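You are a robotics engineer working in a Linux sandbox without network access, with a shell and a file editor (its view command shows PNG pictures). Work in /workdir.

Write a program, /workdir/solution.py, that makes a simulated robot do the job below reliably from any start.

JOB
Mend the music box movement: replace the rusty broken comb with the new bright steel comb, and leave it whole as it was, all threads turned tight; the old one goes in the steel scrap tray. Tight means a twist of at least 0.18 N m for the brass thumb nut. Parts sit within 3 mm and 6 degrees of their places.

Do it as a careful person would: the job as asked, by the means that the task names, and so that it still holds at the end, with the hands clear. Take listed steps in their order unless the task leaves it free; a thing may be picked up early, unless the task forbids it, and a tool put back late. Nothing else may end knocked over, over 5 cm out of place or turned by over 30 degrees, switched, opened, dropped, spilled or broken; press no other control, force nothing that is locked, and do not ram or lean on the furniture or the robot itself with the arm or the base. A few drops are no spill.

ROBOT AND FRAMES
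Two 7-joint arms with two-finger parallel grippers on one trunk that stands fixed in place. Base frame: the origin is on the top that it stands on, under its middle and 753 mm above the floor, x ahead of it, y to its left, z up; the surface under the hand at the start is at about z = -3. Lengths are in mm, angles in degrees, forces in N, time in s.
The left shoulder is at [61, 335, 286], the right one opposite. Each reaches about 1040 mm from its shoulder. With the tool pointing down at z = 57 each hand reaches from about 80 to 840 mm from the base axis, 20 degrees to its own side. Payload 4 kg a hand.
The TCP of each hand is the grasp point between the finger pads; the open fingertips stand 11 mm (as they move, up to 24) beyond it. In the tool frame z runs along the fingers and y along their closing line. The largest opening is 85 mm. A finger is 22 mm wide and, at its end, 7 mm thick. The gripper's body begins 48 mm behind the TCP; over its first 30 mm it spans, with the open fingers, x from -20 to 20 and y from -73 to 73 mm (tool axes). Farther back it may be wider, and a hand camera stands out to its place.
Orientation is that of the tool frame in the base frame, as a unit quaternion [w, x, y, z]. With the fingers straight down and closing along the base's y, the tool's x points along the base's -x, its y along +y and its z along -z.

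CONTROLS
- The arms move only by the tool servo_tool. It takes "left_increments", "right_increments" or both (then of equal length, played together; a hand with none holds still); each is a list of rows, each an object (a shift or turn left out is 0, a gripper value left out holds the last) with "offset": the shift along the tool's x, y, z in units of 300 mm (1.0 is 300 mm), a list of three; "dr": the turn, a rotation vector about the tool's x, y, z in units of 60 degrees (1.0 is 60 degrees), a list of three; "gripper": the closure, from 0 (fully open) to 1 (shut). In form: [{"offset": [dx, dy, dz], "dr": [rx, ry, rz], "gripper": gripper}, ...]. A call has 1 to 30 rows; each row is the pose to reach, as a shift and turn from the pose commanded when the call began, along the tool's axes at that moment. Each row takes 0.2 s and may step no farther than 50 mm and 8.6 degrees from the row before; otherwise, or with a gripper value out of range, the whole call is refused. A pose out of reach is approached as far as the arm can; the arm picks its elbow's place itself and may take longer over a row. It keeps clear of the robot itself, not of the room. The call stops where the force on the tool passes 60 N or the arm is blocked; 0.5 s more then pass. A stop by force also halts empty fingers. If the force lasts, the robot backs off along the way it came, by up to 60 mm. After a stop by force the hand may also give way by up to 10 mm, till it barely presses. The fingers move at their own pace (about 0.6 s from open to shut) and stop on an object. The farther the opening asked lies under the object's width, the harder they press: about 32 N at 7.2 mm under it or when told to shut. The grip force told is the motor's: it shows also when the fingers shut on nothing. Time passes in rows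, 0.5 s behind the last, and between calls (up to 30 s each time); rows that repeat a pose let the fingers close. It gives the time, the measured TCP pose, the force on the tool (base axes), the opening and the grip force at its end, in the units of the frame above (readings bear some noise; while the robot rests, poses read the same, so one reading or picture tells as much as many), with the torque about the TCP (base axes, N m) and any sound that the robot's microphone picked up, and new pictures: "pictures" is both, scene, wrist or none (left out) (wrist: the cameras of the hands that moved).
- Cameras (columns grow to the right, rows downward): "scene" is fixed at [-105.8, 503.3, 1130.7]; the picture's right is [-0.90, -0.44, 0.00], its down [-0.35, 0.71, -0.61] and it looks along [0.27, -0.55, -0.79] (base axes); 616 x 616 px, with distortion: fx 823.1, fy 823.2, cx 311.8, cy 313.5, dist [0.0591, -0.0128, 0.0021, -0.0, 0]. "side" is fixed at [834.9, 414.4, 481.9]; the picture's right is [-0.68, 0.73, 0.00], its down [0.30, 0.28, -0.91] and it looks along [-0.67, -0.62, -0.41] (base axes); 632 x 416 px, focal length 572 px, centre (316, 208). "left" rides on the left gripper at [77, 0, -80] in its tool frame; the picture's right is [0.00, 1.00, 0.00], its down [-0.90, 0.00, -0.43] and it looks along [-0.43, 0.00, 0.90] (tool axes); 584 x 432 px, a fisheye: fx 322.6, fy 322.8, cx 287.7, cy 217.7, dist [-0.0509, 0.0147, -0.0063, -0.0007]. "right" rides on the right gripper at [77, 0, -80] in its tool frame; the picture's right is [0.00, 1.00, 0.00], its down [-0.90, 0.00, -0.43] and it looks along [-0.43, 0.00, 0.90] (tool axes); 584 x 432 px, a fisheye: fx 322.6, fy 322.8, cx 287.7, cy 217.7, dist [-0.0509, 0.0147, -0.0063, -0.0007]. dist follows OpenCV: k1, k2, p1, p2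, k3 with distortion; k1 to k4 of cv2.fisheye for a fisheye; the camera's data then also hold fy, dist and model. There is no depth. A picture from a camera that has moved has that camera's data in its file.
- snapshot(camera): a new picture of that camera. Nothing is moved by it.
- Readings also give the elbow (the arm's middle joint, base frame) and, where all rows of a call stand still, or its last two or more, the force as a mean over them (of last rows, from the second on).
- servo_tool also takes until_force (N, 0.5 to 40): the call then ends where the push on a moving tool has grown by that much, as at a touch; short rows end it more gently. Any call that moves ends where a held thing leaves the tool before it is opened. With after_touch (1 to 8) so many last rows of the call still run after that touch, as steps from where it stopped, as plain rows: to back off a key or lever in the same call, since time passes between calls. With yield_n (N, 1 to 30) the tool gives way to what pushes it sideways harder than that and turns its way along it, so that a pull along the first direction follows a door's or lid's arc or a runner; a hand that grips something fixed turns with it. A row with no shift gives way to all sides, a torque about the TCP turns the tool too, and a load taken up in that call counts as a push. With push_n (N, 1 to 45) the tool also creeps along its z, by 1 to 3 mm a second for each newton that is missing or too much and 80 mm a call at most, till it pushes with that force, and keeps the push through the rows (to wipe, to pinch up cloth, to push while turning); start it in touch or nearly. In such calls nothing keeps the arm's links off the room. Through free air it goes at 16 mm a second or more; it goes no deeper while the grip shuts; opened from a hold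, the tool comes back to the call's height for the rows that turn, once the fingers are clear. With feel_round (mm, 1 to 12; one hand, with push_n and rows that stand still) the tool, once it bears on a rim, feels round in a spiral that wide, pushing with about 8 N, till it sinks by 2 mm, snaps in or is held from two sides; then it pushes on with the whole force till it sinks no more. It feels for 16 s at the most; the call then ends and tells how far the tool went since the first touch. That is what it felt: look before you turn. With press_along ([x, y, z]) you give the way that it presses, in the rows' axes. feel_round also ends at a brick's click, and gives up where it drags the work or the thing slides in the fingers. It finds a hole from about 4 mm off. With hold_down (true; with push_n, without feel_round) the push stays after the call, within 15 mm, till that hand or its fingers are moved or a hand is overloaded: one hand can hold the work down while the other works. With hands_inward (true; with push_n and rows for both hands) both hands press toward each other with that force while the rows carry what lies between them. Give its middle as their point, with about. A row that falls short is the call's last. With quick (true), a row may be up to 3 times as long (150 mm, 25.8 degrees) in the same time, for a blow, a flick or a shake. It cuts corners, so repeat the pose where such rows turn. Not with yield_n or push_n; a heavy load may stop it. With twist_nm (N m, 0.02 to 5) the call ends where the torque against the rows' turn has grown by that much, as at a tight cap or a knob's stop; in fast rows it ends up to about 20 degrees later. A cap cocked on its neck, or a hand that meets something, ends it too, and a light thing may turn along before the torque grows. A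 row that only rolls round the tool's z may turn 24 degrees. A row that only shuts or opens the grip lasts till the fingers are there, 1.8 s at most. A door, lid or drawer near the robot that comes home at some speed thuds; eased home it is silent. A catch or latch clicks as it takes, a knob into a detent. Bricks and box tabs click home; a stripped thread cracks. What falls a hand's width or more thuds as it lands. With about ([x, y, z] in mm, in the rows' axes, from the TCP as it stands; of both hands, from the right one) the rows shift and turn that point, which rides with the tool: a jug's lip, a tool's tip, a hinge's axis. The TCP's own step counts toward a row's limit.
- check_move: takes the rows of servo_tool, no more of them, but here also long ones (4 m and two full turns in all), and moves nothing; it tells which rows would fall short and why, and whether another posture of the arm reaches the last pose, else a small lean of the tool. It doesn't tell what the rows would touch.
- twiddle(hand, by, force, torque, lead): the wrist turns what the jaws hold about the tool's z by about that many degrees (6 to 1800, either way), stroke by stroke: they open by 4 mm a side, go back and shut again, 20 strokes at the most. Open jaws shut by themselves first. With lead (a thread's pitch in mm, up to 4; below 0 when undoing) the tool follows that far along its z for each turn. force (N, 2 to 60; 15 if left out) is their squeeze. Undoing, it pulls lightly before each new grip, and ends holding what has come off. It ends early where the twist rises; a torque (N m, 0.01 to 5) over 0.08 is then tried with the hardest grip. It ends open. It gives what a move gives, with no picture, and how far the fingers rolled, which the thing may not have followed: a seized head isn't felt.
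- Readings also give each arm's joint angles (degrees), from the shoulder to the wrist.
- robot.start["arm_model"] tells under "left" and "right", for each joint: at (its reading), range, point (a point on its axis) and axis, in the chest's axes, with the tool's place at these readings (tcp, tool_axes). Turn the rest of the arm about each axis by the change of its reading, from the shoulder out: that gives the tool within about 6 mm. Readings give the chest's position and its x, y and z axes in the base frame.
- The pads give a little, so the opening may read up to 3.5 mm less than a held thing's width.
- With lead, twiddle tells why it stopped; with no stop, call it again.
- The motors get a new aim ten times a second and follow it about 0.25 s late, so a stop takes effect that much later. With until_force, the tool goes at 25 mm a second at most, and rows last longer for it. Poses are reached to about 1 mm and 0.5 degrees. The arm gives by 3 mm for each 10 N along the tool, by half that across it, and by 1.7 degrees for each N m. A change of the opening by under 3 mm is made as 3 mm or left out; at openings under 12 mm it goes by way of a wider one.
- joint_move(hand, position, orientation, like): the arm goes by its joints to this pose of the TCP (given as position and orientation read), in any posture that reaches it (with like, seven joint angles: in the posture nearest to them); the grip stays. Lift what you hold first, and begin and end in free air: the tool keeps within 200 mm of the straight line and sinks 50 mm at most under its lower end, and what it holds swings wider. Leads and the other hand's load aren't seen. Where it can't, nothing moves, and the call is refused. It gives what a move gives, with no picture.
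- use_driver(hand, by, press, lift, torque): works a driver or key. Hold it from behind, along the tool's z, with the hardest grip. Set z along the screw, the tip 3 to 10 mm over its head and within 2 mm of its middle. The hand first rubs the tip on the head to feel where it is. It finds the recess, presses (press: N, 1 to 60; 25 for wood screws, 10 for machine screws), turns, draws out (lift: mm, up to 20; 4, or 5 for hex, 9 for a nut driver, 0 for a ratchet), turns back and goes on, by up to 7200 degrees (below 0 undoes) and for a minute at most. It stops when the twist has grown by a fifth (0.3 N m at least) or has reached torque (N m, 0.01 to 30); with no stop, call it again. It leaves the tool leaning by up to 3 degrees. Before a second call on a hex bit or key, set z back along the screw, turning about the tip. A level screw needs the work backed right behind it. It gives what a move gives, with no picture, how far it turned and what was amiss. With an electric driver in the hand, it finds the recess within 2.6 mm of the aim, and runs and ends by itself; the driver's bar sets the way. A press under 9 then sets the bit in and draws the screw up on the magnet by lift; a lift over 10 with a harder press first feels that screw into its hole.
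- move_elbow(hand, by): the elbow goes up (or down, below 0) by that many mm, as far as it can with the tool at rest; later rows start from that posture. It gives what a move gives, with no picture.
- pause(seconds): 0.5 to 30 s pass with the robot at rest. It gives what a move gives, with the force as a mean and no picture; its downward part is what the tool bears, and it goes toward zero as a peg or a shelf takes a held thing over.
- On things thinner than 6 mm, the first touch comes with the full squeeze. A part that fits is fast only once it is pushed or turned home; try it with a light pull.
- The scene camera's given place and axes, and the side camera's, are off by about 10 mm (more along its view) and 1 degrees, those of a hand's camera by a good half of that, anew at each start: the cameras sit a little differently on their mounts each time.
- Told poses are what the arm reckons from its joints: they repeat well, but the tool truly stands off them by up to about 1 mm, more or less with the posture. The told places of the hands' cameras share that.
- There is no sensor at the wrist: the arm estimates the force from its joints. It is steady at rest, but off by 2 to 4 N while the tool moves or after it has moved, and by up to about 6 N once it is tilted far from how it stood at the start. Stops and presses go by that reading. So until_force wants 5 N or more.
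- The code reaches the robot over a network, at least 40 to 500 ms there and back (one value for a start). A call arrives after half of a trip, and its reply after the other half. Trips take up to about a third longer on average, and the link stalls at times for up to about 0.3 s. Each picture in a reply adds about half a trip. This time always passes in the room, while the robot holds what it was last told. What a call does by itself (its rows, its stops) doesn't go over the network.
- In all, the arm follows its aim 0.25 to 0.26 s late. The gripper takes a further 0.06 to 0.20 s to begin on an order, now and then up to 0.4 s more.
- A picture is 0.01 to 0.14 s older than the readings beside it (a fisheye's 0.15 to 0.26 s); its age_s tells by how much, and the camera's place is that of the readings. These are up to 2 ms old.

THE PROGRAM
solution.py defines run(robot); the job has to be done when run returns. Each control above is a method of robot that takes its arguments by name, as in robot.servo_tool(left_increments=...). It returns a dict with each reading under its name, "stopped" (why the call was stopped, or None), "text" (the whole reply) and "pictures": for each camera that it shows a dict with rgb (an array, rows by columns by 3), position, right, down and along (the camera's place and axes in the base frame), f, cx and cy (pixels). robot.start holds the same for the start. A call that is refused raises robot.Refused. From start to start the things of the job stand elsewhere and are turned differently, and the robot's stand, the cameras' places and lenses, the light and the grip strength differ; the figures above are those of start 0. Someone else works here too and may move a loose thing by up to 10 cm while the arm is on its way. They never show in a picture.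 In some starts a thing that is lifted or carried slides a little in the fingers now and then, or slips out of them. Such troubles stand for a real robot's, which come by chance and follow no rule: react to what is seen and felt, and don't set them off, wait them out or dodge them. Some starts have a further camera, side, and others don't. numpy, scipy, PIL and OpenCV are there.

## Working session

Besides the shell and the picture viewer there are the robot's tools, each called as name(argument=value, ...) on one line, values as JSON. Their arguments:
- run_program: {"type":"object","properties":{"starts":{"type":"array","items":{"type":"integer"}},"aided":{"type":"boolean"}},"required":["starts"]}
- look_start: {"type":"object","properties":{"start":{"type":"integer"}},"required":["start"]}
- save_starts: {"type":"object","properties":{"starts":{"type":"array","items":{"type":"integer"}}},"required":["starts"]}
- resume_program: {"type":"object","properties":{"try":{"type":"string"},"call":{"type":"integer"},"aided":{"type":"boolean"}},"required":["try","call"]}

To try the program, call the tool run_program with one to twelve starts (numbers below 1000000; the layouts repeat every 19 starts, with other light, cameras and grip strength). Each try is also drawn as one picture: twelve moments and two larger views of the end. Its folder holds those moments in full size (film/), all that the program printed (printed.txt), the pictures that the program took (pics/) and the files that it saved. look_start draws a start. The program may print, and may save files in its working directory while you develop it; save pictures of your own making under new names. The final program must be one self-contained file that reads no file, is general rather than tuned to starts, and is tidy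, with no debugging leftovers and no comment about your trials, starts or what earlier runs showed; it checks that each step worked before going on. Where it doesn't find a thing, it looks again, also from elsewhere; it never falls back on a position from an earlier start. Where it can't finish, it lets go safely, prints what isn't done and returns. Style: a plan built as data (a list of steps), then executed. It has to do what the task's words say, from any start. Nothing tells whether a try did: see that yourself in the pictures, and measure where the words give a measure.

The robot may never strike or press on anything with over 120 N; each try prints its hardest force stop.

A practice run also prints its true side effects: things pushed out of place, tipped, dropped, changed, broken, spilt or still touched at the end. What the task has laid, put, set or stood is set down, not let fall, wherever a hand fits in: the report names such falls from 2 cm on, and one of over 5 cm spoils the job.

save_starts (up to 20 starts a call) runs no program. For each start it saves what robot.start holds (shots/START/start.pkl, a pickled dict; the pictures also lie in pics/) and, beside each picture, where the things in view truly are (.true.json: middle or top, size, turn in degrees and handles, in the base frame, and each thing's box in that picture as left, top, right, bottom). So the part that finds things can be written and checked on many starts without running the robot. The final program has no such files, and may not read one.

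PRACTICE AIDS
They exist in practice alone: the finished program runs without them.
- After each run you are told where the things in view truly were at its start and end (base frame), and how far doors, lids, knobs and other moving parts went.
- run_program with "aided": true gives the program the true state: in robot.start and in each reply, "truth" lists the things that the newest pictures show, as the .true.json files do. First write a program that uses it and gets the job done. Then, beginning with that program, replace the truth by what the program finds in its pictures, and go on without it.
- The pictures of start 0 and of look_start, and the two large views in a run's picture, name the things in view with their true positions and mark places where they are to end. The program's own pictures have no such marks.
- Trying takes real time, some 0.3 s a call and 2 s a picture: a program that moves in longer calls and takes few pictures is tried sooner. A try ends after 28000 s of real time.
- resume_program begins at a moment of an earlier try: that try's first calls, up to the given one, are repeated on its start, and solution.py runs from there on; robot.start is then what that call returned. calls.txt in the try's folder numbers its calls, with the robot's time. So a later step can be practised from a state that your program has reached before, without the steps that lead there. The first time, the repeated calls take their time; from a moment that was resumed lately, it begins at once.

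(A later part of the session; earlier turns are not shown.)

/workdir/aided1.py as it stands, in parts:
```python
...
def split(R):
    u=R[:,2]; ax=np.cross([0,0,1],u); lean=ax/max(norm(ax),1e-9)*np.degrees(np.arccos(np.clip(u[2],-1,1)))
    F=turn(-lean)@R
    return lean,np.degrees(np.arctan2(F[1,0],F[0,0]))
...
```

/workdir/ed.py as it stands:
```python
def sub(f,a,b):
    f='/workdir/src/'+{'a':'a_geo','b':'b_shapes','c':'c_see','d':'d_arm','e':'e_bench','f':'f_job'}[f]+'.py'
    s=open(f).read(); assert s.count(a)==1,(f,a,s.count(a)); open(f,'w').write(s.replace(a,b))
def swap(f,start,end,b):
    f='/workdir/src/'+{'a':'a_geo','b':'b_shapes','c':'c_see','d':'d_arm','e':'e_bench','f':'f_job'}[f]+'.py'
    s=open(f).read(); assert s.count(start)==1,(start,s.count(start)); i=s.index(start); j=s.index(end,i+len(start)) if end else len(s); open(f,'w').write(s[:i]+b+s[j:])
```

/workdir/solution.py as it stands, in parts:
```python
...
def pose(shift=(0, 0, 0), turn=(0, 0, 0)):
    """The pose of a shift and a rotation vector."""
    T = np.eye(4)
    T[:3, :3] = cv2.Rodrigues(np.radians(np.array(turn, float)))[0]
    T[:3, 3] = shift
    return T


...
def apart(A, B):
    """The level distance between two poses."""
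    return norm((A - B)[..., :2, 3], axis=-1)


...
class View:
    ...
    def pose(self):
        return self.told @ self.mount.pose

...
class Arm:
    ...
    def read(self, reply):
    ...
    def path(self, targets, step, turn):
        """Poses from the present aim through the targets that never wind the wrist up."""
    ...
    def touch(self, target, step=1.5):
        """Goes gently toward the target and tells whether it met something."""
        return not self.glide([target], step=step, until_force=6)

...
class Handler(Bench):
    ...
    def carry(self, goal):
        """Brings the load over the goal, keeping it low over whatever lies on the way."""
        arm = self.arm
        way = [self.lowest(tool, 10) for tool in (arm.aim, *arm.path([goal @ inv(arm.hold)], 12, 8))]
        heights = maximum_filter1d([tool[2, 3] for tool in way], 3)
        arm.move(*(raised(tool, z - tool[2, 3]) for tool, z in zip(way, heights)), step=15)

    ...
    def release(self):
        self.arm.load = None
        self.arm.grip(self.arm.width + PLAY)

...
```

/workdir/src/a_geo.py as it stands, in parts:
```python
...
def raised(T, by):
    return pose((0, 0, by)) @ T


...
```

```bash
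cd /workdir && cat > /tmp/e.py <<'EOF'
import sys; sys.path.insert(0,'/workdir')
from ed import sub
sub('f','''        if choice:
            self.carry(choice[2])
        self.arm.touch(raised(self.arm.aim, self.floor - self.arm.aim[2, 3]))
        self.release()
''','''        if choice:
            with suppress(Setback):
                self.carry(choice[2])
        if self.arm.load:
            self.arm.touch(raised(self.arm.aim, self.floor - self.arm.aim[2, 3]))
            self.release()
''')
EOF
python /tmp/e.py; python build.py; python -m pyflakes solution.py; awk 'length>120{print FILENAME": "FNR": "length}' solution.py; cat src/a_geo.py src/b_shapes.py
```

```text
1519 lines
"""Replace the broken comb of a music box movement.

Things are found by fitting their edges and holes to pictures of the hand cameras.
Lengths are in mm, angles in degrees, poses are 4 x 4 matrices in the base frame.
"""
from contextlib import contextmanager, suppress
from copy import copy
from functools import lru_cache
from itertools import combinations, islice, product
from operator import itemgetter

import cv2
import numpy as np
from numpy.linalg import inv, norm
from scipy.ndimage import maximum_filter1d
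from scipy.spatial.transform import Rotation


class Setback(Exception):
    """A step did not work out and has to be begun again."""


# ---------------------------------------------------------------- geometry

def pose(shift=(0, 0, 0), turn=(0, 0, 0)):
    """The pose of a shift and a rotation vector."""
    T = np.eye(4)
    T[:3, :3] = cv2.Rodrigues(np.radians(np.array(turn, float)))[0]
    T[:3, 3] = shift
    return T


def about_y(angle):
    return pose(turn=(0, angle, 0))


def about_z(angle):
    return pose(turn=(0, 0, angle))


def raised(T, by):
    return pose((0, 0, by)) @ T


def swung(T, turn):
    """The pose turned about its own origin by a rotation vector of the outer frame."""
    return pose(T[:3, 3], turn) @ pose(-T[:3, 3]) @ T


def turn_of(T):
    return Rotation.from_matrix(T[:3, :3]).as_rotvec(degrees=True)


def turned(T, vectors):
    return vectors @ np.swapaxes(T[..., :3, :3], -1, -2)


def placed(T, points):
    return turned(T, np.atleast_2d(points)) + T[..., None, :3, 3]


def unit(v):
    return v / np.maximum(norm(v, axis=-1, keepdims=True), 1e-9)


def wrap(angle, middle=0):
    return (angle - middle + 180) % 360 - 180 + middle


def bearing(v):
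    return np.degrees(np.arctan2(v[..., 1], v[..., 0]))


def tilt_of(T):
    return np.degrees(np.arccos(np.clip(T[..., 2, 2], -1, 1)))


def lean_of(T):
    """The rotation vector that takes the vertical to the z axis of T."""
    axis = np.cross((0, 0, 1), T[:3, 2])
    return unit(axis if norm(axis) > 1e-6 else T[:3, 1]) * tilt_of(T)


def yaw_of(T):
    return np.degrees(np.arctan2(T[..., 1, 0] - T[..., 0, 1], T[..., 0, 0] + T[..., 1, 1]))


def apart(A, B):
    """The level distance between two poses."""
    return norm((A - B)[..., :2, 3], axis=-1)


def askew(A, B):
    """The angle between two poses."""
    cos = ((A[..., :3, :3] * B[..., :3, :3]).sum((-2, -1)) - 1) / 2
    return np.degrees(np.arccos(np.clip(cos, -1, 1)))


DOWN = np.diag([-1.0, 1, -1, 1])


def tool_at(place, yaw, pitch=0):
    """A pose with the fingers down; at yaw 0 the hand camera is on the -x side."""
    return pose(place, (0, 0, yaw)) @ DOWN @ about_y(pitch)


# ---------------------------------------------------------------- shapes

class Prism:
    """A convex upright prism over an outline that runs anticlockwise."""

    def __init__(self, outline, low, high):
        self.low, self.high = low, high
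        self.corners = np.c_[outline, np.zeros(len(outline))]
        self.sides = np.roll(self.corners, -1, 0) - self.corners
        self.outward = unit(np.cross(self.sides, (0, 0, 1)))
        self.normals = np.vstack([self.outward, (0, 0, 1), (0, 0, -1)])
        self.offsets = np.r_[(self.outward * self.corners).sum(1), high, -low]

    def gap(self, points):
        """About how far the points lie outside; below 0 inside."""
        return (points @ self.normals.T - self.offsets).max(-1)

    def hides(self, points, eye, margin):
        """Whether the prism, grown by margin, lies between the eye and each point."""
        out = points @ self.normals.T - self.offsets - margin
        rate = (eye - points) @ self.normals.T + 1e-9
        enter = np.where(rate < 0, -out / rate, 0).max(-1)
        leave = np.where(rate > 0, -out / rate, 1).min(-1)
        return enter < leave

    def rim(self, top, spacing):
        """Rows of point, tangent and the normals of the two faces, round the top or the foot."""
        lengths = norm(self.sides, axis=1)
        ends = np.cumsum(lengths)
        along = np.arange(spacing / 2, ends[-1], spacing)
        k = np.searchsorted(ends, along)
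        tangents = unit(self.sides)[k]
        points = self.corners[k] + tangents * (along - (ends - lengths)[k])[:, None]
        points[:, 2] = self.high if top else self.low
        face = np.tile((0, 0, 1 if top else -1), (len(k), 1))
        return np.stack([points, tangents, face, self.outward[k]], 1)

    def edges(self, spacing):
        """Like rim, for all the edges."""
        posts = [(corner + (0, 0, z), (0, 0, 1), self.outward[k - 1], self.outward[k])
                 for k, corner in enumerate(self.corners)
                 for z in np.arange(self.low + spacing, self.high - 1, spacing)]
        return np.vstack([self.rim(True, spacing), self.rim(False, spacing),
                          np.reshape(posts, (-1, 4, 3))])


def block(x, y, z, chamfer=0):
    (x0, x1), (y0, y1), c = x, sorted(y), chamfer
    outline = [(x0 + c, y0), (x1 - c, y0), (x1, y0 + c), (x1, y1 - c),
               (x1 - c, y1), (x0 + c, y1), (x0, y1 - c), (x0, y0 + c)]
    return Prism(outline if c else outline[::2], *z)


def disc(radius, z, middle=(0, 0), sides=16):
    a = np.arange(sides) * 2 * np.pi / sides
    return Prism(radius * np.c_[np.cos(a), np.sin(a)] + middle, *z)


def roller(radius, y, x, z):
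    """A cylinder that lies along y; only its room counts, not its edges."""
    solid = disc(radius, y, (x, -z), 12)
    solid.normals = turned(pose(turn=(-90, 0, 0)), solid.normals)
    return solid


class Thing:
    """A rigid thing: the room it takes, the edges that show of it, and its pose once found."""

    holes = np.zeros((0, 2, 3))

    def __init__(self, name, solids, edges=None, at=None, contrast=0, tint=(0, 0)):
        self.name, self.solids, self.edges, self.pose = name, solids, edges, at
        self.contrast = contrast    # 1: lighter than what is round it, -1: darker, 0: either
        self.tint = tint            # its tones of red over green and of green over blue

    def gap(self, points):
        local = placed(inv(self.pose), points)
        return min(solid.gap(local).min() for solid in self.solids)

    def hides(self, points, eye, margin):
        local = placed(inv(self.pose), np.vstack([points, eye]))
        return np.any([solid.hides(local[:-1], local[-1], margin) for solid in self.solids], 0)


class Part(Thing):
    """A part that goes on the stud: origin under its middle hole, y along its row of holes."""

    def __init__(self, name, solids, holes, seat, grips, period, warmth, shade=(0, 99)):
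        edges = np.vstack([solid.edges(2.5) for solid in solids])
        joined = sum(solid.gap(edges[:, 0]) < 0.1 for solid in solids) > 1
        super().__init__(name, solids, edges[~joined])
        self.height = solids[0].high
        self.holes = np.array([((0, y, z), (0, 0, side)) for y in holes
                               for z, side in ((self.height, 1), (0, -1))], float)
        self.points = np.vstack([self.edges[:, 0], self.holes[:, 0]])
        self.round = len(holes) == 1
        self.seat = seat        # height of its underside in the finished movement
        self.grips = grips      # (turn of the closing line about z, width, middle of the grip)
        self.twins = [about_z(yaw) for yaw in range(0, 360, period)]    # turns after which it looks the same
        self.warmth = warmth    # range of (red - blue) / (red + blue) on its faces
        self.shade = shade      # range of their green over that of the whole picture
        self.lost = False       # whether its pose is only a guess

    def plainest(self, found):
        """Of the poses in which it looks as in the one found, the most upright and least turned."""
        if self.round:
            lean = lean_of(found)
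            return pose(found[:3, 3], lean) @ about_z(bearing(lean) - 90)
        if len(self.twins) > 1 and tilt_of(found) > 90:
            found = found @ pose((0, 0, self.height), (0, 180, 0))
        return min((found @ twin for twin in self.twins), key=lambda T: norm(turn_of(inv(self.pose) @ T)))

    def alike(self, one, other):
        """Whether it lies much the same way in both poses."""
        return any(askew(self.plainest(one) @ twin, self.plainest(other)) < 60 for twin in self.twins)

    def resting(self, spot, turn):
        """Its pose when it is turned so and set in the middle of a spot."""
        points = turned(turn, self.points)
        x, y, _ = (points.min(0) + points.max(0)) / 2
        return spot @ pose((-x, -y, -points[:, 2].min())) @ turn

    def grasps(self):
        """Its poses in the tool frame for all the ways to take it, their widths and drawbacks."""
        ways = [(inv(tool_at(middle, turn + flip, pitch)
                     @ pose((aside, 0, middle[2] - 1.5 - short - tip_reach(width)))),
                 width, 4 * short + 3 * abs(aside) + 30 * (width != self.grips[0][1]))
                for (turn, width, middle), flip, pitch, short, aside
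                in product(self.grips, (0, 180), range(-180, 180, 15), (0, 2, 4), (0, -7, 7))]
        return [np.array(column) for column in zip(*ways)]


STUD_TOP = 74
DOWEL_Y = 16.5
THREAD_TURNS = 6
THREAD_LEAD = 1.0
THREAD_LENGTH = THREAD_TURNS * THREAD_LEAD
NUT_WIDTH = 26


def make_parts():
    comb = [block((-11, 11), (-26, 26), (0, 11)), block((11, 38.7), (-25, 25), (9, 11))]
    nut = [disc(13.5, (4.6, 15)), disc(8, (0, 4.6))]
    bar = [block((-10, 10), (-25, 25), (0, 9), 2)]
    row = (-DOWEL_Y, 0, DOWEL_Y)
    on_nut = [(turn, NUT_WIDTH, (0, 0, 7)) for turn in range(0, 180, 45)]
    on_bar = [(0, 50, (0, 0, 4.5)), (90, 20, (0, 0, 4.5))]
    on_comb = [(0, 52, (0, 0, 5.5)), (90, 49, (13.5, 0, 10))]
    return [Part("nut", nut, [0], 60, on_nut, 30, (0.08, 1)),
            Part("bar", bar, row, 51, on_bar, 180, (-1, 0.25), (0, 0.95)),
            Part("old comb", comb, row, 40, on_comb, 360, (0.25, 1)),
            Part("new comb", comb, row, 40, on_comb, 360, (-1, 0.25), (0.8, 99))]


def make_movement():
    """Origin on the board under the stud, x toward the pinned cylinder."""
    base = block((-35, 95), (-85, 85), (0, 20))
    plate = block((-20, 80), (-73, 73), (20, 23))
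    works = [block((-12, 12), (-26, 26), (23, 40)), disc(2.5, (40, STUD_TOP), sides=6),
             disc(1.7, (40, 57), (0, DOWEL_Y), 4), disc(1.7, (40, 57), (0, -DOWEL_Y), 4),
             roller(13.5, (-33, 33), 52, 49), block((44, 60), (-42, 42), (23, 57)),
             roller(19, (46, 70), 52, 49), roller(20, (-53, -46), 52, 49),
             block((46, 74), (-74, -54), (23, 68))]
    return Thing("movement", [base, plate, *works], plate.rim(True, 3), contrast=1, tint=(0.17, 0.85))


def make_board():
    slab = block((-100, 100), (-280, 280), (-8, 0))
    table = block((-900, 900), (-900, 900), (-60, -8))
    inlay = block((-92, 92), (-272, 272), (-8, 0))
    return Thing("board", [slab, table], inlay.rim(True, 10), contrast=-1, tint=(0.45, -0.05))


def make_tray():
    walls = [block((-50, 50), (s * 51, s * 55), (0, 18)) for s in (-1, 1)]
    walls += [block(x, (-55, 55), (0, 18)) for x in ((-50, -46), (46, 50))]
    rim = block((-50, 50), (-55, 55), (0, 18), 4).rim(True, 4)
    return Thing("tray", [block((-50, 50), (-55, 55), (0, 4)), *walls], rim, contrast=1)


def make_fixtures(board):
    """The room that the hands keep out of: the leaflet behind the board, and the robot's own feet."""
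    leaflet = block((0, 400), (-450, 450), (-100, 400))
    feet = [disc(70, (-20, 110), (10, 0)), *(disc(radius, z, (60, y)) for y in (-332, 332)
                                              for radius, z in ((56, (-20, 200)), (68, (200, 700))))]
    return [Thing("leaflet", [leaflet], at=board.pose @ pose((112, 0, 0), (0, 30, 0))),
            Thing("robot", feet, at=np.eye(4))]


def tip_reach(opening):
    """How far the fingertips stand beyond the TCP."""
    return np.interp(opening, (0, 27, 40, 52, 62, 75, 85), (23.7, 23.6, 22.4, 20.6, 18.2, 14.4, 10.5))


def hand_solids(opening):
    """The fingers and the gripper's body in the tool frame."""
    tip, y = tip_reach(opening), opening / 2
    fingers = [solid for s in (-1, 1) for solid in (
        block((-11, 11), (s * y, s * (y + 7.5)), (tip - 20, tip)),
        block((-11, 11), (s * y, s * (y + 12)), (tip - 38, tip - 20)),
        block((-18, 18), (s * min(y, y / 2 + 7), s * (y + 32)), (-48, tip - 38)))]
    return [*fingers, block((-20, 20), (-73, 73), (-78, -48))]


@lru_cache(maxsize=None)
def hand_skin(opening):
    """Points on the edges of the gripper, its camera and the wrist, in the tool frame."""
    behind = [disc(48, (-330, -90), sides=8), block((20, 100), (-28, 28), (-125, -68))]
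    return np.vstack([solid.edges(4 if solid.high > -20 else 12)[:, 0] for solid in hand_solids(opening) + behind])
python3.13: No module named pyflakes
```

```bash
cd /workdir && cat src/c_see.py; cat lg.sh; cat dbg.py | head -80
```

```text
# ---------------------------------------------------------------- pictures

def sample(image, pixels):
    """The image's values at (column, row) places of any shape; 0 outside."""
    flat = pixels.reshape(-1, 1, 2).astype(np.float32)
    values = [cv2.remap(image, flat[k:k + 30000], None, cv2.INTER_LINEAR)
              for k in range(0, len(flat), 30000)]
    return np.concatenate(values or [np.zeros(0)]).reshape(pixels.shape[:-1] + image.shape[2:])


def edge_field(tone, blur):
    """Per pixel, how clearly an edge runs there, as a vector at twice the angle of its normal."""
    gx, gy = (cv2.Sobel(tone, -1, *order, scale=1 / 8) for order in ((1, 0), (0, 1)))
    xx, xy, yy = (cv2.GaussianBlur(g.sum(2), (0, 0), blur) for g in (gx * gx, gx * gy, gy * gy))
    return np.dstack([xx - yy, 2 * xy]) / (xx + yy + 0.04 ** 2)[..., None]


def doubled(normals):
    x, y = normals[..., 0], normals[..., 1]
    return np.stack([x * x - y * y, 2 * x * y], -1)


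def dark_spots(grey):
    """The round dark spots on even ground in a picture: rows of column, row."""
    sizes, layers = np.array((1.5, 2.2, 3.2, 4.6)), []
    for size in sizes:
        smooth = cv2.GaussianBlur(grey, (0, 0), size)
        xx, xy, yy = (cv2.Sobel(smooth, -1, *order, scale=size ** 2 / 4)
                      for order in ((2, 0), (1, 1), (0, 2)))
        layers.append((xx + yy) / 2 - np.hypot((xx - yy) / 2, xy))
    depth = cv2.GaussianBlur(np.max(layers, 0), (0, 0), 1)
    peaks = (depth == cv2.dilate(depth, np.ones((7, 7)))) & (depth > 0.03)
    spots = np.argwhere(peaks)[:, ::-1].astype(float)
    for step in np.eye(2):
        before, here, after = (sample(depth, spots + k * step) for k in (-1, 0, 1))
        spots += np.outer(np.clip((after - before) / (4 * here - 2 * (before + after) + 1e-9), -1, 1), step)
    radii = 2 * sizes[np.argmax(layers, 0)[peaks]] + 1
    ring = sample(grey, spots[:, None] + radii[:, None, None] * disc(1, (0, 0), sides=12).corners[:, :2])
    rise = ring - sample(grey, spots)[:, None]
    return spots[rise.min(1) > np.maximum(0.15, 0.45 * rise.max(1))]


class Mount:
    """How a hand camera truly sits against the place that the robot tells."""

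    def __init__(self):
        self.pose, self.known = np.eye(4), False


class View:
    """A picture of a hand camera."""

    def __init__(self, picture, mount, hand):
        self.mount, self.hand = mount, hand
        self.told = np.eye(4)
        self.told[:3] = np.transpose([picture[k] for k in ("right", "down", "along", "position")])
        self.focal = np.array([picture["f"], picture["fy"]])
        self.centre = np.array([picture["cx"], picture["cy"]])
        self.angles = np.linspace(0, 1.4, 400)
        self.radii = self.angles * np.polyval([*picture["dist"][::-1], 1], self.angles ** 2)
        self.rgb = cv2.GaussianBlur(np.float32(picture["rgb"]), (0, 0), 0.7)
        self.green = np.median(self.rgb[..., 1]) + 1
        self.tone = np.log(self.rgb + 40)
        self.field = edge_field(self.tone, 1.0)
        self.spots = dark_spots(np.log(self.rgb.max(2) + 20))
        free = np.ones(self.rgb.shape[:2], np.uint8)
        free[tuple(np.clip(self.spots[:, ::-1].round(), 0, np.array(free.shape) - 1).astype(int).T)] = 0
        self.near_spot = np.exp(-(cv2.distanceTransform(free, cv2.DIST_L2, 3).clip(0, 20) / 3) ** 2)

    @property
    def pose(self):
        return self.told @ self.mount.pose

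    @property
    def eye(self):
        return self.pose[:3, 3]

    def project(self, points):
        local = placed(inv(self.pose), points)
        angle = np.arctan2(norm(local[..., :2], axis=-1, keepdims=True), local[..., 2:])
        return self.centre + self.focal * unit(local[..., :2]) * np.interp(angle, self.angles, self.radii)

    def rays(self, pixels):
        flat = (pixels - self.centre) / self.focal
        angle = np.interp(norm(flat, axis=1, keepdims=True), self.radii, self.angles)
        return turned(self.pose, np.c_[unit(flat) * np.sin(angle), np.cos(angle)])

    def frames(self, pixels):
        inside = (pixels > 4) & (pixels < np.array(self.rgb.shape[1::-1]) - 5)
        return inside.all(-1) & (norm((pixels - self.centre) / self.focal, axis=-1) < 1)

    def sees(self, points, others):
        """Which points lie in the picture with neither the hand nor the other things before them."""
        hidden = [thing.hides(points, self.eye, -0.7) for thing in others]
        return self.frames(self.project(points)) & ~np.any([self.hand.hides(points, self.eye, 1), *hidden], 0)

    def outline(self, thing, poses):
        """The thing's edge points at these poses: places, pixels, normals, and which face the eye."""
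        points, tangents, first, second = thing.edges.transpose(1, 0, 2)
        toward = placed(inv(poses), self.eye) - points
        a, b = (toward * first).sum(-1) > 0, (toward * second).sum(-1) > 0
        facing = (a ^ b) | (a & b & ((first * second).sum(-1) < 0.5))
        places = placed(poses, points)
        pixels = self.project(places)
        along = unit(self.project(places + turned(poses, tangents)) - pixels)
        return places, pixels, along[..., ::-1] * (-1, 1), facing

    def holes(self, thing, poses):
        """The places of the thing's holes at these poses, and which face the eye."""
        points, normals = thing.holes.transpose(1, 0, 2)
        return placed(poses, points), (unit(placed(inv(poses), self.eye) - points) * normals).sum(-1) > 0.3

    def match(self, thing, others, reach):
        """Ties points of the thing to edges and spots within reach (px): view, points, pixels, ways."""
        places, pixels, normals, facing = self.outline(thing, thing.pose)
        seen = facing & self.sees(places, [thing, *others])
        steps = np.arange(-reach - 1, reach + 1.01, 0.25)
        across = sample(self.rgb, pixels[:, None] + steps[:, None] * normals[:, None])
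        change = across[:, :-8] - across[:, 8:]
        slope = thing.contrast * change[..., 1] if thing.contrast else norm(change, axis=2)
        best = slope.argmax(1)
        seen &= (slope.max(1) > 10) & (best > 0) & (best < slope.shape[1] - 1)
        ties = list(zip(thing.edges[seen, 0], (pixels + normals * steps[best + 4, None])[seen], normals[seen]))
        places, facing = self.holes(thing, thing.pose)
        for k in np.flatnonzero(facing & self.sees(places, others)) if len(self.spots) else ():
            away = norm(self.spots - self.project(places[k]), axis=1)
            if away.min() < reach + 1:
                ties += [(thing.holes[k, 0], self.spots[away.argmin()], way) for way in np.eye(2)] * 8
        return [(self, *map(np.array, zip(*ties)))] if ties else []


FLAT = (30, 30, 0, 0, 0, 20)        # how far a pose may give: shifts (mm), turns (degrees)
UPRIGHT = (30, 30, 30, 0, 0, 20)
FREE = (10, 10, 10, 10, 10, 10)
NUDGE = (1, 1, 0, 0, 0, 1)
MOUNTED = (6, 6, 10, 0.6, 0.6, 0.6)


def fit(thing, views, others, give, reaches, mount=None, ties=None):
    """Adjusts the thing's pose, and the camera's mount if given, to the pictures.

    Each round ties the thing to what lies within its reach; the first takes the ties given, if any.
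    """
    bodies = [thing, mount] if mount else [thing]
    scale = np.array([give, MOUNTED][:len(bodies)], float)
    starts = [body.pose for body in bodies]
    x = np.zeros(scale.size)

    def misses(x):
        for body, start, (shift, turn) in zip(bodies, starts, (x * scale.ravel()).reshape(-1, 2, 3)):
            body.pose = start @ pose(shift, turn)
        return np.concatenate([((view.project(placed(thing.pose, points)) - pixels) * ways).sum(1)
                               for view, points, pixels, ways in ties] or [np.zeros(0)])

    for reach in reaches:
        ties = ties or [tie for view in views for tie in view.match(thing, others, reach)]
        for _ in range(3):
            miss = misses(x)
            slopes = np.transpose([(misses(x + d) - miss) / 1e-3 for d in np.eye(len(x)) * 1e-3])
            weighted = slopes.T / (1 + (miss / (0.3 * reach)) ** 2)
            x = x - np.linalg.solve(weighted @ slopes + np.eye(len(x)), weighted @ miss + x)
        misses(x)
        ties = None


def likeness(thing, poses, views, others=None):
    """How well the pictures bear out the thing at each pose, from about 0 to 1.

    With others, there is one pose, and what they or the thing itself hide does not count.
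    """
    found, due = np.zeros((2, 2) + poses.shape[:-2])
    for view in views:
        places, pixels, normals, facing = view.outline(thing, poses)
        facing &= view.frames(pixels) if others is None else view.sees(places, [thing, *others])
        found[0] += ((sample(view.field, pixels) * doubled(normals)).sum(-1) * facing).sum(-1)
        due[0] += facing.sum(-1)
        places, facing = view.holes(thing, poses)
        pixels = view.project(places)
        facing &= view.frames(pixels) if others is None else view.sees(places, others)
        found[1] += (sample(view.near_spot, pixels) * facing).sum(-1)
        due[1] += facing.sum(-1)
    return (found[0] + 6 * found[1]) / np.maximum(due[0] + 6 * due[1], 20)


def rim_scores(rim, views, grid, height, tint=None, yaws=(-90, 90)):
    """Per yaw, how well a level rim at a height fits the pictures at each place of a square grid."""
    cell, layers = grid[0, 1, 0] - grid[0, 0, 0], 0
    for view in views:
        tone = sample(view.tone, view.project(np.dstack([grid, np.full(grid.shape[:2], height)])))
        hue = tone[..., :2] - tone[..., 1:]
        tinted = [np.exp(-(norm(hue - np.float32(tint), axis=2) / 0.3) ** 2)] if tint else []
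        layers = layers + np.dstack([edge_field(tone, 1.3), *tinted])
    size = int(norm(rim[:, 0, :2], axis=1).max() / cell) + 7
    for yaw in np.arange(*yaws, 180 / size):
        points, _, _, outward = turned(about_z(yaw), rim).transpose(1, 0, 2)
        on, within, without = (tuple(((points + step * outward)[:, 1::-1] / cell + size).round().astype(int).T)
                               for step in (0, -6, 6))
        stamp = np.zeros((2 * size + 1, 2 * size + 1, 3), np.float32)
        stamp[..., :2][on] = doubled(outward)
        stamp[..., 2][within], stamp[..., 2][without] = 2, -2
        yield yaw, sum(cv2.filter2D(layers[..., k], -1, stamp[..., k]) for k in range(layers.shape[2]))


def grid_round(middle, cell, half):
    return (np.indices((2 * half, 2 * half))[::-1].transpose(1, 2, 0) - half) * cell + middle[:2]


def sweep(thing, view, floor, board=None, yaws=(-90, 90)):
    """Sets a large upright thing where its rim and colour best fit the picture.

    Till the camera's mount is known, the thing may seem to stand higher or lower than it does.
    """
    grid, tries = grid_round(view.eye, 2.0, 240), []
    allowed = abs((grid - board.pose[:2, 3]) @ board.pose[:2, 0]) < 110 if board else 1
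    for z in [floor] if view.mount.known else floor + np.linspace(-30, 30, 7):
        for yaw, score in rim_scores(thing.edges, [view], grid, z + thing.edges[0, 0, 2], thing.tint, yaws):
            score *= allowed
            tries.append((score.max(), yaw, (*grid.reshape(-1, 2)[score.argmax()], z)))
    _, yaw, place = max(tries)
    thing.pose = pose(place, (0, 0, yaw))


def poses_on_edge(part, views, floors):
    """Likely poses of the part when it stands on a narrow side, where no hole shows from above."""
    low, high = part.points.min(0), part.points.max(0)
    back, length = (0, high[1]) if part.round else (low[0], high[1] - 1)
    rim = block((0, part.height), (-length, length), (0, 0)).rim(True, 1)
    grid, poses = grid_round(views[0].hand.pose[:3, 3], 1.0, 100), []
    for height in np.add(floors, high[0] - back):
        tries = [(score.max(), yaw, *grid.reshape(-1, 2)[score.argmax()])
                 for yaw, score in rim_scores(rim, views, grid, height)]
        poses += [pose((x, y, height), (0, 0, yaw)) @ about_y(90) @ pose((-back, 0, 0))
                  for _, yaw, x, y in sorted(tries)[-8:]]
    return poses + [T @ pose((0, 0, part.height), (180, 0, 0)) for T in poses]


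def find_holes(views, floor):
    """The places where dark spots of two pictures meet, at the height of things on the bench."""
    found = [np.zeros((0, 3))]
    for one, two in combinations(views, 2):
        a, b, base = one.rays(one.spots), two.rays(two.spots), two.eye - one.eye
        cos = a @ b.T
        near = ((a @ base)[:, None] - cos * (b @ base)) / (1 - cos ** 2 + 1e-9)
        p = one.eye + near[..., None] * a[:, None]
        q = two.eye + (near * cos - b @ base)[..., None] * b
        meet = (norm(p - q, axis=2) < 1.5) & (cos < 0.99) & (abs(p[..., 2] - floor - 42) < 50) & (near < 330)
        found.append((p + q)[meet] / 2)
    return np.vstack(found)


def poses_on_holes(part, holes):
    """Every pose that puts the holes of one of the part's faces on holes that were found."""
    if part.round:
        turns = [about_z(yaw) @ about_y(tilt) for tilt in range(0, 181, 15)
                 for yaw in np.arange(0, 360, 15 / max(np.sin(np.radians(tilt)), 0.01))]
        frames = [pose(hole) for hole in holes]
    else:
        turns = [about_y(roll) for roll in range(0, 360, 8)]
        frames = []
        for i, k in np.argwhere(abs(norm(holes[:, None] - holes, axis=2) - 2 * DOWEL_Y) < 1.5):
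            middle, y = (holes[i] + holes[k]) / 2, unit(holes[i] - holes[k])
            known = any(norm(F[:3, 3] - middle) < 1 and F[:3, 1] @ y > 0.997 for F in frames)
            if not known and norm(holes - middle, axis=1).min() < 1.5:
                x = unit(np.cross(y, (0, 0, 1)))
                frames.append(pose(middle))
                frames[-1][:3, :3] = np.c_[x, y, np.cross(x, y)]
    on_face = np.array([turn @ pose((0, 0, -z)) for turn in turns for z in (0, part.height)])
    on_face = on_face[on_face[:, 2, 2] * np.resize((-1, 1), len(on_face)) > -0.2]
    return (np.reshape(frames, (-1, 1, 4, 4)) @ on_face).reshape(-1, 4, 4)


def credible(part, views, others):
    """Whether the part rests on other things but not in them, is in sight, and is of the right colour."""
    core = placed(part.pose, [(0, y, part.height / 2) for y in (-8, 8)])
    sunk = any(thing.gap(core) < (0 if isinstance(thing, Part) else -2) for thing in others)
    if sunk or all(thing.gap(placed(part.pose, part.points)) > 6 for thing in others):
        return False
    edges = np.vstack([part.edges, part.edges[:, [0, 1, 3, 2]]])
    places, normals = placed(part.pose, edges[:, 0] - 2 * edges[:, 3]), turned(part.pose, edges[:, 2])
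    colours, due = [], 0
    for view in views:
        facing = places[(unit(view.eye - places) * normals).sum(1) > 0.5]
        colours.append(sample(view.rgb, view.project(facing))[view.sees(facing, others)] / view.green)
        due += len(facing)
    red, green, blue = np.vstack(colours).T
    return (len(red) > 0.3 * due and np.mean((part.shade[0] < green) & (green < part.shade[1])) > 0.3
            and part.warmth[0] <= np.median((red - blue) / (red + blue + 0.01)) <= part.warmth[1])


def fits_from(part, poses, views, others, give=FREE):
    """Fits the part from the likeliest of the poses; gives likenesses and poses."""
    poses, seeming, fits = np.reshape(poses, (-1, 4, 4)), copy(part), []
    rough = np.concatenate([[], *(likeness(part, poses[k:k + 500], views) for k in range(0, len(poses), 500))])
    for _ in range(8):
        if rough.max(initial=-1) == -1:
            break
        seeming.pose = poses[rough.argmax()]
        rough[(norm((poses - seeming.pose)[:, :3, 3], axis=1) < 4) & (askew(poses, seeming.pose) < 24)] = -1
        fit(seeming, views, others, give, (4, 2.5, 1.5))
        if len(views) == 1 or credible(seeming, views, others):
            fits.append((likeness(seeming, seeming.pose, views, others), seeming.pose))
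    return fits


def best_of(fits):
    return max(fits, key=itemgetter(0), default=(0, None))

#!/bin/bash
for d in "$@"; do echo "== $d"; grep -E 'SETBACK|Traceback|Error' $d/log.txt | cut -c1-140 | head -10
echo "spins $(grep -c 'stroke spin' $d/log.txt) twiststops $(grep -c 'torque grew' $d/log.txt) wring $(grep -c 'stroke wring' $d/log.txt) $(grep 'stroke wring' $d/log.txt | tail -1 | sed -E 's/.*(out .*) \(.*/\1/') feel $(grep -c feel_round $d/log.txt) reach $(grep -c 'out of reach' $d/log.txt) end $(tail -1 $d/log.txt | cut -c1-7)"
grep recognise $d/log.txt | sed -E 's/.*recognise (\S+).* v([0-9-]+) (\S+).*/\1:\2:\3/' | tr '\n' ' ' | cut -c1-520; echo; done


# ================================================================ practice logging (not in the final file)
import pickle as _pk, time as _tm, traceback as _tb
np.set_printoptions(suppress=True, precision=1, linewidth=200)
_LOG = open('log.txt', 'w'); _S = {'t': 0, 'n': 0, 'tr': {}, 'job': None, 'calls': 0}
_N = {'nut':'brass thumb nut','bar':'black clamp bar','old comb':'rusty broken comb','new comb':'bright steel comb','movement':'music box movement','tray':'steel scrap tray','board':'red project board'}
def _log(*a): print('%6.1f' % _S['t'], *a, file=_LOG, flush=True)
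def _err(thing, T=None):
    T = thing.pose if T is None else T
    if T is None: return 'None'
    c = placed(T, {'nut':(0,0,7.5),'bar':(0,0,4.5),'movement':(30,0,37),'tray':(0,0,9),'board':(0,0,-4)}.get(thing.name,(13.5,0,5.5)))[0]
    s = '%s at%s y%.0f t%.0f' % (thing.name, c, yaw_of(T), tilt_of(T)); t = _S['tr'].get(_N[thing.name])
    if t: s += ' ERR%s y%.0f (t%s)' % (c - t['centre'], wrap(yaw_of(T) - t['yaw'] - 90), t.get('tilt'))
    return s
class _R:
    def __init__(s, r): s.r = r; s.start = r.start; s.Refused = r.Refused
    def __getattr__(s, name):
        def f(**kw):
            _S['calls'] += 1
            r = getattr(s.r, name)(**kw); _S['t'] = r.get('time_s', _S['t'])
            for t in r.get('truth') or []:
                if 'centre' in t: _S['tr'][t['name']] = t
            side = kw.get('hand') or kw.get('camera') or ('left' if 'left_increments' in kw else 'right')
            ex = ' | '.join(l for l in r['text'].split('\n') if not l.startswith(('time_s','left_','right_','chest','left joints','right joints')) and 'stops so far' not in l and 'as much as' not in l)
            if name == 'snapshot':
                a = getattr(_S['job'], side); _S['n'] += 1; p = dict(r['pictures'][side]); p['rgb'] = cv2.imencode('.png', p['rgb'])[1]; j = _S['job']
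                _pk.dump({'pic': p, 'truth': list(_S['tr'].values()), 'p': a.pose[:3,3], 'R': a.pose[:3,:3], 'w': a.opening, 'side': side, 'mount': a.mount.pose, 'poses': {t.name: t.pose for t in (j.movement, j.board, j.tray, *j.parts.values())}, 'lost': [q.name for q in j.parts.values() if q.lost], 'hold': a.hold, 'load': a.load and a.load.name}, open('v%03d.pkl' % _S['n'], 'wb'))
                _log('   . look', _S['n'])
            elif name == 'check_move': _log('   . check', ex[:200])
            elif name == 'pause': _S.setdefault('tz', []).append(r['right_ft_torque'][2])
            else:
                q = r[side+'_orientation']; T = pose(r[side+'_position'], Rotation.from_quat(q[1:]+q[:1]).as_rotvec(degrees=True))
                _log('   .', side[0], '#%d' % _S['calls'], T[:3,3], 'y%.0f t%.0f' % (yaw_of(T@DOWN), tilt_of(T@DOWN)), 'F', np.array(r[side+'_contact_force']), 'Tz', r[side+'_ft_torque'][2], 'w', r[side+'_gripper_width'], 'g%.0f' % r[side+'_grip_force'], 'J', np.round(r[side+'_joint angles']).astype(int), *[k for k in kw if k in ('until_force','feel_round','like')], ex[:160])
            return r
        return f
def _wrap(cls, name, after=None, before=None):
    f = getattr(cls, name)
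    def g(self, *a, **k):
        if before: _log(name, before(self, *a))
        t0 = _tm.process_time()
        try: r = f(self, *a, **k)
        except Setback as e:
            if not getattr(e, 'seen', 0): e.seen = 1; _log('SETBACK in', name, e)
            raise
        if after: _log(name, after(self, r, *a), '(%.0fs)' % (_tm.process_time() - t0))
        return r
    setattr(cls, name, g)
def _hold(h): return '%s p%.1f' % (h[:3,3], np.degrees(np.arctan2(h[0,2], -h[2,2])))
_wrap(Job, 'carry_out', None, lambda s, f, *a: '==== %s %s #%d' % (f.__name__, a, _S['calls']))
_wrap(Job, 'track', lambda s, r, t, v: '%s L%.2f' % (_err(t), likeness(t, t.pose, v, s.things(t))))
_wrap(Job, 'find_large', lambda s, r, t, v, *a: '%s L%.2f' % (_err(t), likeness(t, t.pose, [v], [])))
_wrap(Job, 'calibrate', lambda s, r, v, g: '%s L%.2f mount %s %s' % (_err(s.movement), likeness(s.movement, s.movement.pose, v, []), s.arm.mount.pose[:3,3], turn_of(s.arm.mount.pose)))
_wrap(Job, 'recognise', lambda s, r, p, v, *a: '%s v%d-%d %.2f %s' % (p.name, _S['n']-len(v)+1, _S['n'], r[0], r[1] is not None and _err(p, r[1])))
_wrap(Job, 'choose', lambda s, r, p, *a: r and '%s hold %s w%d goal %s t%.0f' % (p.name, _hold(r[0]), r[1], (inv(s.movement.pose) @ r[2])[:3,3], tilt_of(r[2])))
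_wrap(Job, 'check_hold', lambda s, r, v: 'v%d %s %s L%.2f' % (_S['n'], _hold(s.arm.hold), _err(s.arm.load), likeness(s.arm.load, s.arm.load.pose, [v], [])), lambda s, v: _hold(s.arm.hold) + ' ' + _err(s.arm.load))
_wrap(Job, 'stroke', lambda s, r, f, *a: '%s %s out %.0f drag %.1f up %.0f nut %s mv %s' % (f.__name__, np.array(a), *r, s.turned_up(), *[(_S['tr'].get(_N[n]) or {}).get('yaw') for n in ('nut', 'movement')]))
_wrap(Job, 'release', None, lambda s: s.arm.load and '%s h%.1f' % (_err(s.arm.load), s.arm.load.pose[2,3] - s.floor))
for _n in ('keep_in_sight', 'take', 'carry', 'slip_on', 'set_down', 'draw_off', 'locate', 'shift', 'reach_round_nut', 'recover', 'put_down'): _wrap(Job, _n)
_mv = Arm.move
def _m(self, *t, **k):
    _mv(self, *t, **k)
    if k.get('step') == 10: _log('settle miss', (self.pose - t[-1])[:3, 3])
Arm.move = _m
_init = Job.__init__
def _i(self, robot): _S['job'] = self; _init(self, robot)
Job.__init__ = _i
_run = run
def run(robot):
    try: _run(_R(robot))
    except Exception: _log(_tb.format_exc()); raise
_wrap(Job, 'drag_clear', lambda s, r, p: 'done', lambda s, p: 'SETBACK drag ' + _err(p))
```

```bash
cd /workdir && cat > /tmp/u.py <<'EOF'
import ast,re
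s=open('/workdir/solution.py').read(); t=ast.parse(s)
names=set()
for n in ast.walk(t):
    if isinstance(n,(ast.FunctionDef,ast.ClassDef)): names.add(n.name)
    elif isinstance(n,ast.alias): names.add(n.asname or n.name)
    elif isinstance(n,ast.Name) and isinstance(n.ctx,ast.Store): names.add(n.id)
    elif isinstance(n,ast.Attribute) and isinstance(n.ctx,ast.Store): names.add(n.attr)
for n in sorted(names):
    if len(re.findall(r'\b'+n+r'\b',s))<2: print('unused',n)
for f in ast.walk(t):
    if isinstance(f,ast.FunctionDef):
        st={n.id for n in ast.walk(f) if isinstance(n,ast.Name) and isinstance(n.ctx,ast.Store)}|{a.arg for a in f.args.args}
        ld={n.id for n in ast.walk(f) if isinstance(n,ast.Name) and isinstance(n.ctx,ast.Load)}
        for n in st-ld-{'_','self'}: print('local unused',f.name,n)
EOF
python /tmp/u.py; for d in runs/02[0-3]_*; do grep -m1 'recognise new comb' $d/log.txt | cut -c1-110; done; grep -n -B3 -A1 '^# -----' solution.py | head -70
```

```text
  41.5 recognise new comb v1-4 0.00 False (1s)
  42.5 recognise new comb v1-4 0.74 new comb at[156.7 181.5   7.6] y48 t15 (1s)
  42.9 recognise new comb v1-4 0.80 new comb at[275.  110.9   4.8] y-178 t0 (1s)
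  43.6 recognise new comb v1-4 0.73 new comb at[192.3 127.6   9.8] y-166 t0 (1s)
  42.3 recognise new comb v1-4 0.85 new comb at[257.1 127.3   9.7] y-65 t0 (1s)
  39.5 recognise new comb v1-4 0.67 new comb at[199.5 233.6  11. ] y74 t17 (1s)
  45.8 recognise new comb v1-4 0.70 new comb at[217.4 177.7  10.5] y56 t0 (1s)
  39.7 recognise new comb v1-4 0.00 False (1s)
  41.8 recognise new comb v1-4 0.00 False (1s)
  40.0 recognise new comb v1-4 0.00 False (1s)
 491.7 recognise new comb v1-2 0.83 new comb at[270.5 107.8  13. ] y41 t0 ERR[ 0.5 -0.2 -0. ] y-0 (t0) (0s)
  42.1 recognise new comb v1-4 0.86 new comb at[284.2 179.    8. ] y-106 t0 ERR[ 3.2 -1.  -0. ] y-1 (t0) (1s)
  38.7 recognise new comb v1-4 0.81 new comb at[272.9 153.7   8.8] y-31 t0 ERR[ 1.9 -0.3 -0.2] y-0 (t0) (1s)
  45.2 recognise new comb v1-4 0.72 new comb at[148.4 210.5   4.9] y72 t0 ERR[ 0.4  1.5 -1.1] y0 (t0) (1s)
  40.3 recognise new comb v1-4 0.00 False (1s)
  40.2 recognise new comb v1-4 0.74 new comb at[195.5 223.8  13.3] y-157 t0 ERR[1.5 1.8 0.3] y-0 (t0) (1s)
  42.0 recognise new comb v1-4 0.00 False (1s)
  46.9 recognise new comb v1-4 0.72 new comb at[258.2 182.8  12.8] y-18 t0 ERR[ 1.2  0.8 -0.2] y-0 (t0) (1s)
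  59.3 recognise new comb v1-4 0.78 new comb at[205.4 107.1   8. ] y4 t19 ERR[-0.6  1.1 -1. ] y1 (t19) (1s)
  66.6 recognise new comb v1-4 0.86 new comb at[282.9 179.7   7.6] y-106 t0 ERR[ 1.9 -0.3 -0.4] y-1 (t0) (1s)
  63.7 recognise new comb v1-4 0.73 new comb at[154.7 180.8   8.7] y48 t15 ERR[ 0.7  0.8 -0.3] y0 (t15) (0s)
  64.7 recognise new comb v1-4 0.81 new comb at[273.8 111.4  11.2] y-177 t0 ERR[0.8 0.4 0.2] y0 (t0) (1s)
  62.4 recognise new comb v1-4 0.78 new comb at[194.5 128.3   7.5] y-167 t0 ERR[ 3.5  1.3 -0.5] y-1 (t0) (1s)
  64.6 recognise new comb v1-4 0.86 new comb at[256.9 127.5   4.8] y-65 t0 ERR[ 1.9  0.5 -0.2] y-1 (t0) (1s)
  61.6 recognise new comb v1-4 0.00 False (1s)
  62.5 recognise new comb v1-4 0.70 new comb at[222.2 178.1   9.3] y55 t0 ERR[ 4.2  2.1 -2.7] y-1 (t0) (1s)
  63.5 recognise new comb v1-4 0.73 new comb at[204.  189.7  11.7] y72 t15 ERR[ 1.   1.7 -1.3] y1 (t16) (1s)
20-    """A step did not work out and has to be begun again."""
21-
22-
23:# ---------------------------------------------------------------- geometry
24-
--
104-    return pose(place, (0, 0, yaw)) @ DOWN @ about_y(pitch)
105-
106-
107:# ---------------------------------------------------------------- shapes
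108-
--
314-    behind = [disc(48, (-330, -90), sides=8), block((20, 100), (-28, 28), (-125, -68))]
315-    return np.vstack([solid.edges(4 if solid.high > -20 else 12)[:, 0] for solid in hand_solids(opening) + behind])
316-
317:# ---------------------------------------------------------------- pictures
318-
--
623-
624-
625-
626:# ---------------------------------------------------------------- arms
627-
--
760-        self.aim = self.pose
761-
762-
763:# ---------------------------------------------------------------- the bench
764-
--
990-        raise Setback(f"the {part.name} is not to be seen")
991-
992-
993:# ---------------------------------------------------------------- handling
994-
--
1299-            stops = 3 if dragged > 6 else (stops + 1) * (rolled / angle < 0.5)
1300-
1301-
1302:# ---------------------------------------------------------------- the job
1303-
```

```bash
cd /workdir && cat > /tmp/e.py <<'EOF'
import sys; sys.path.insert(0,'/workdir')
from ed import sub
sub('e','''    def locate(self, part):
        """Finds the part where it was last seen, or else anywhere on the bench."""
        rounds = [self.board.pose @ pose((x, y, 0)) for x, y in
                  ((-70, 0), (-50, 140), (-40, 250), (40, 140), (40, -140), (-50, -140), (-40, -250))]
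        for place in [part.pose, *sorted(rounds, key=lambda place: apart(place, part.pose))]:
''','''    def rounds(self):
        """Places from over which the whole board and its surroundings are seen."""
        return [self.board.pose @ pose((x, y, 0)) for x, y in
                ((-50, 160), (-40, 250), (40, 140), (-70, 0), (40, -140), (-50, -160), (-40, -250))]

    def locate(self, part):
        """Finds the part where it was last seen, or else anywhere on the bench."""
        for place in [part.pose, *sorted(self.rounds(), key=lambda place: apart(place, part.pose))]:
''')
sub('f','''found if score > 0.4 else self.board.pose @ pose((-50, 180, 0))''','''found if score > 0.4 else self.rounds()[0]''')
EOF
python /tmp/e.py
cat > build.py <<'EOF'
import glob,sys
s='\n\n\n'.join(open(f).read().strip('\n') for f in sorted(glob.glob('/workdir/src/*.py')))+'\n'
for f in sys.argv[1:]: s+=open(f).read()
open('/workdir/solution.py','w').write(s); compile(s,'solution.py','exec'); print(len(s.split('\n')),'lines')
EOF
python build.py dbg.py
```

```text
1594 lines
```

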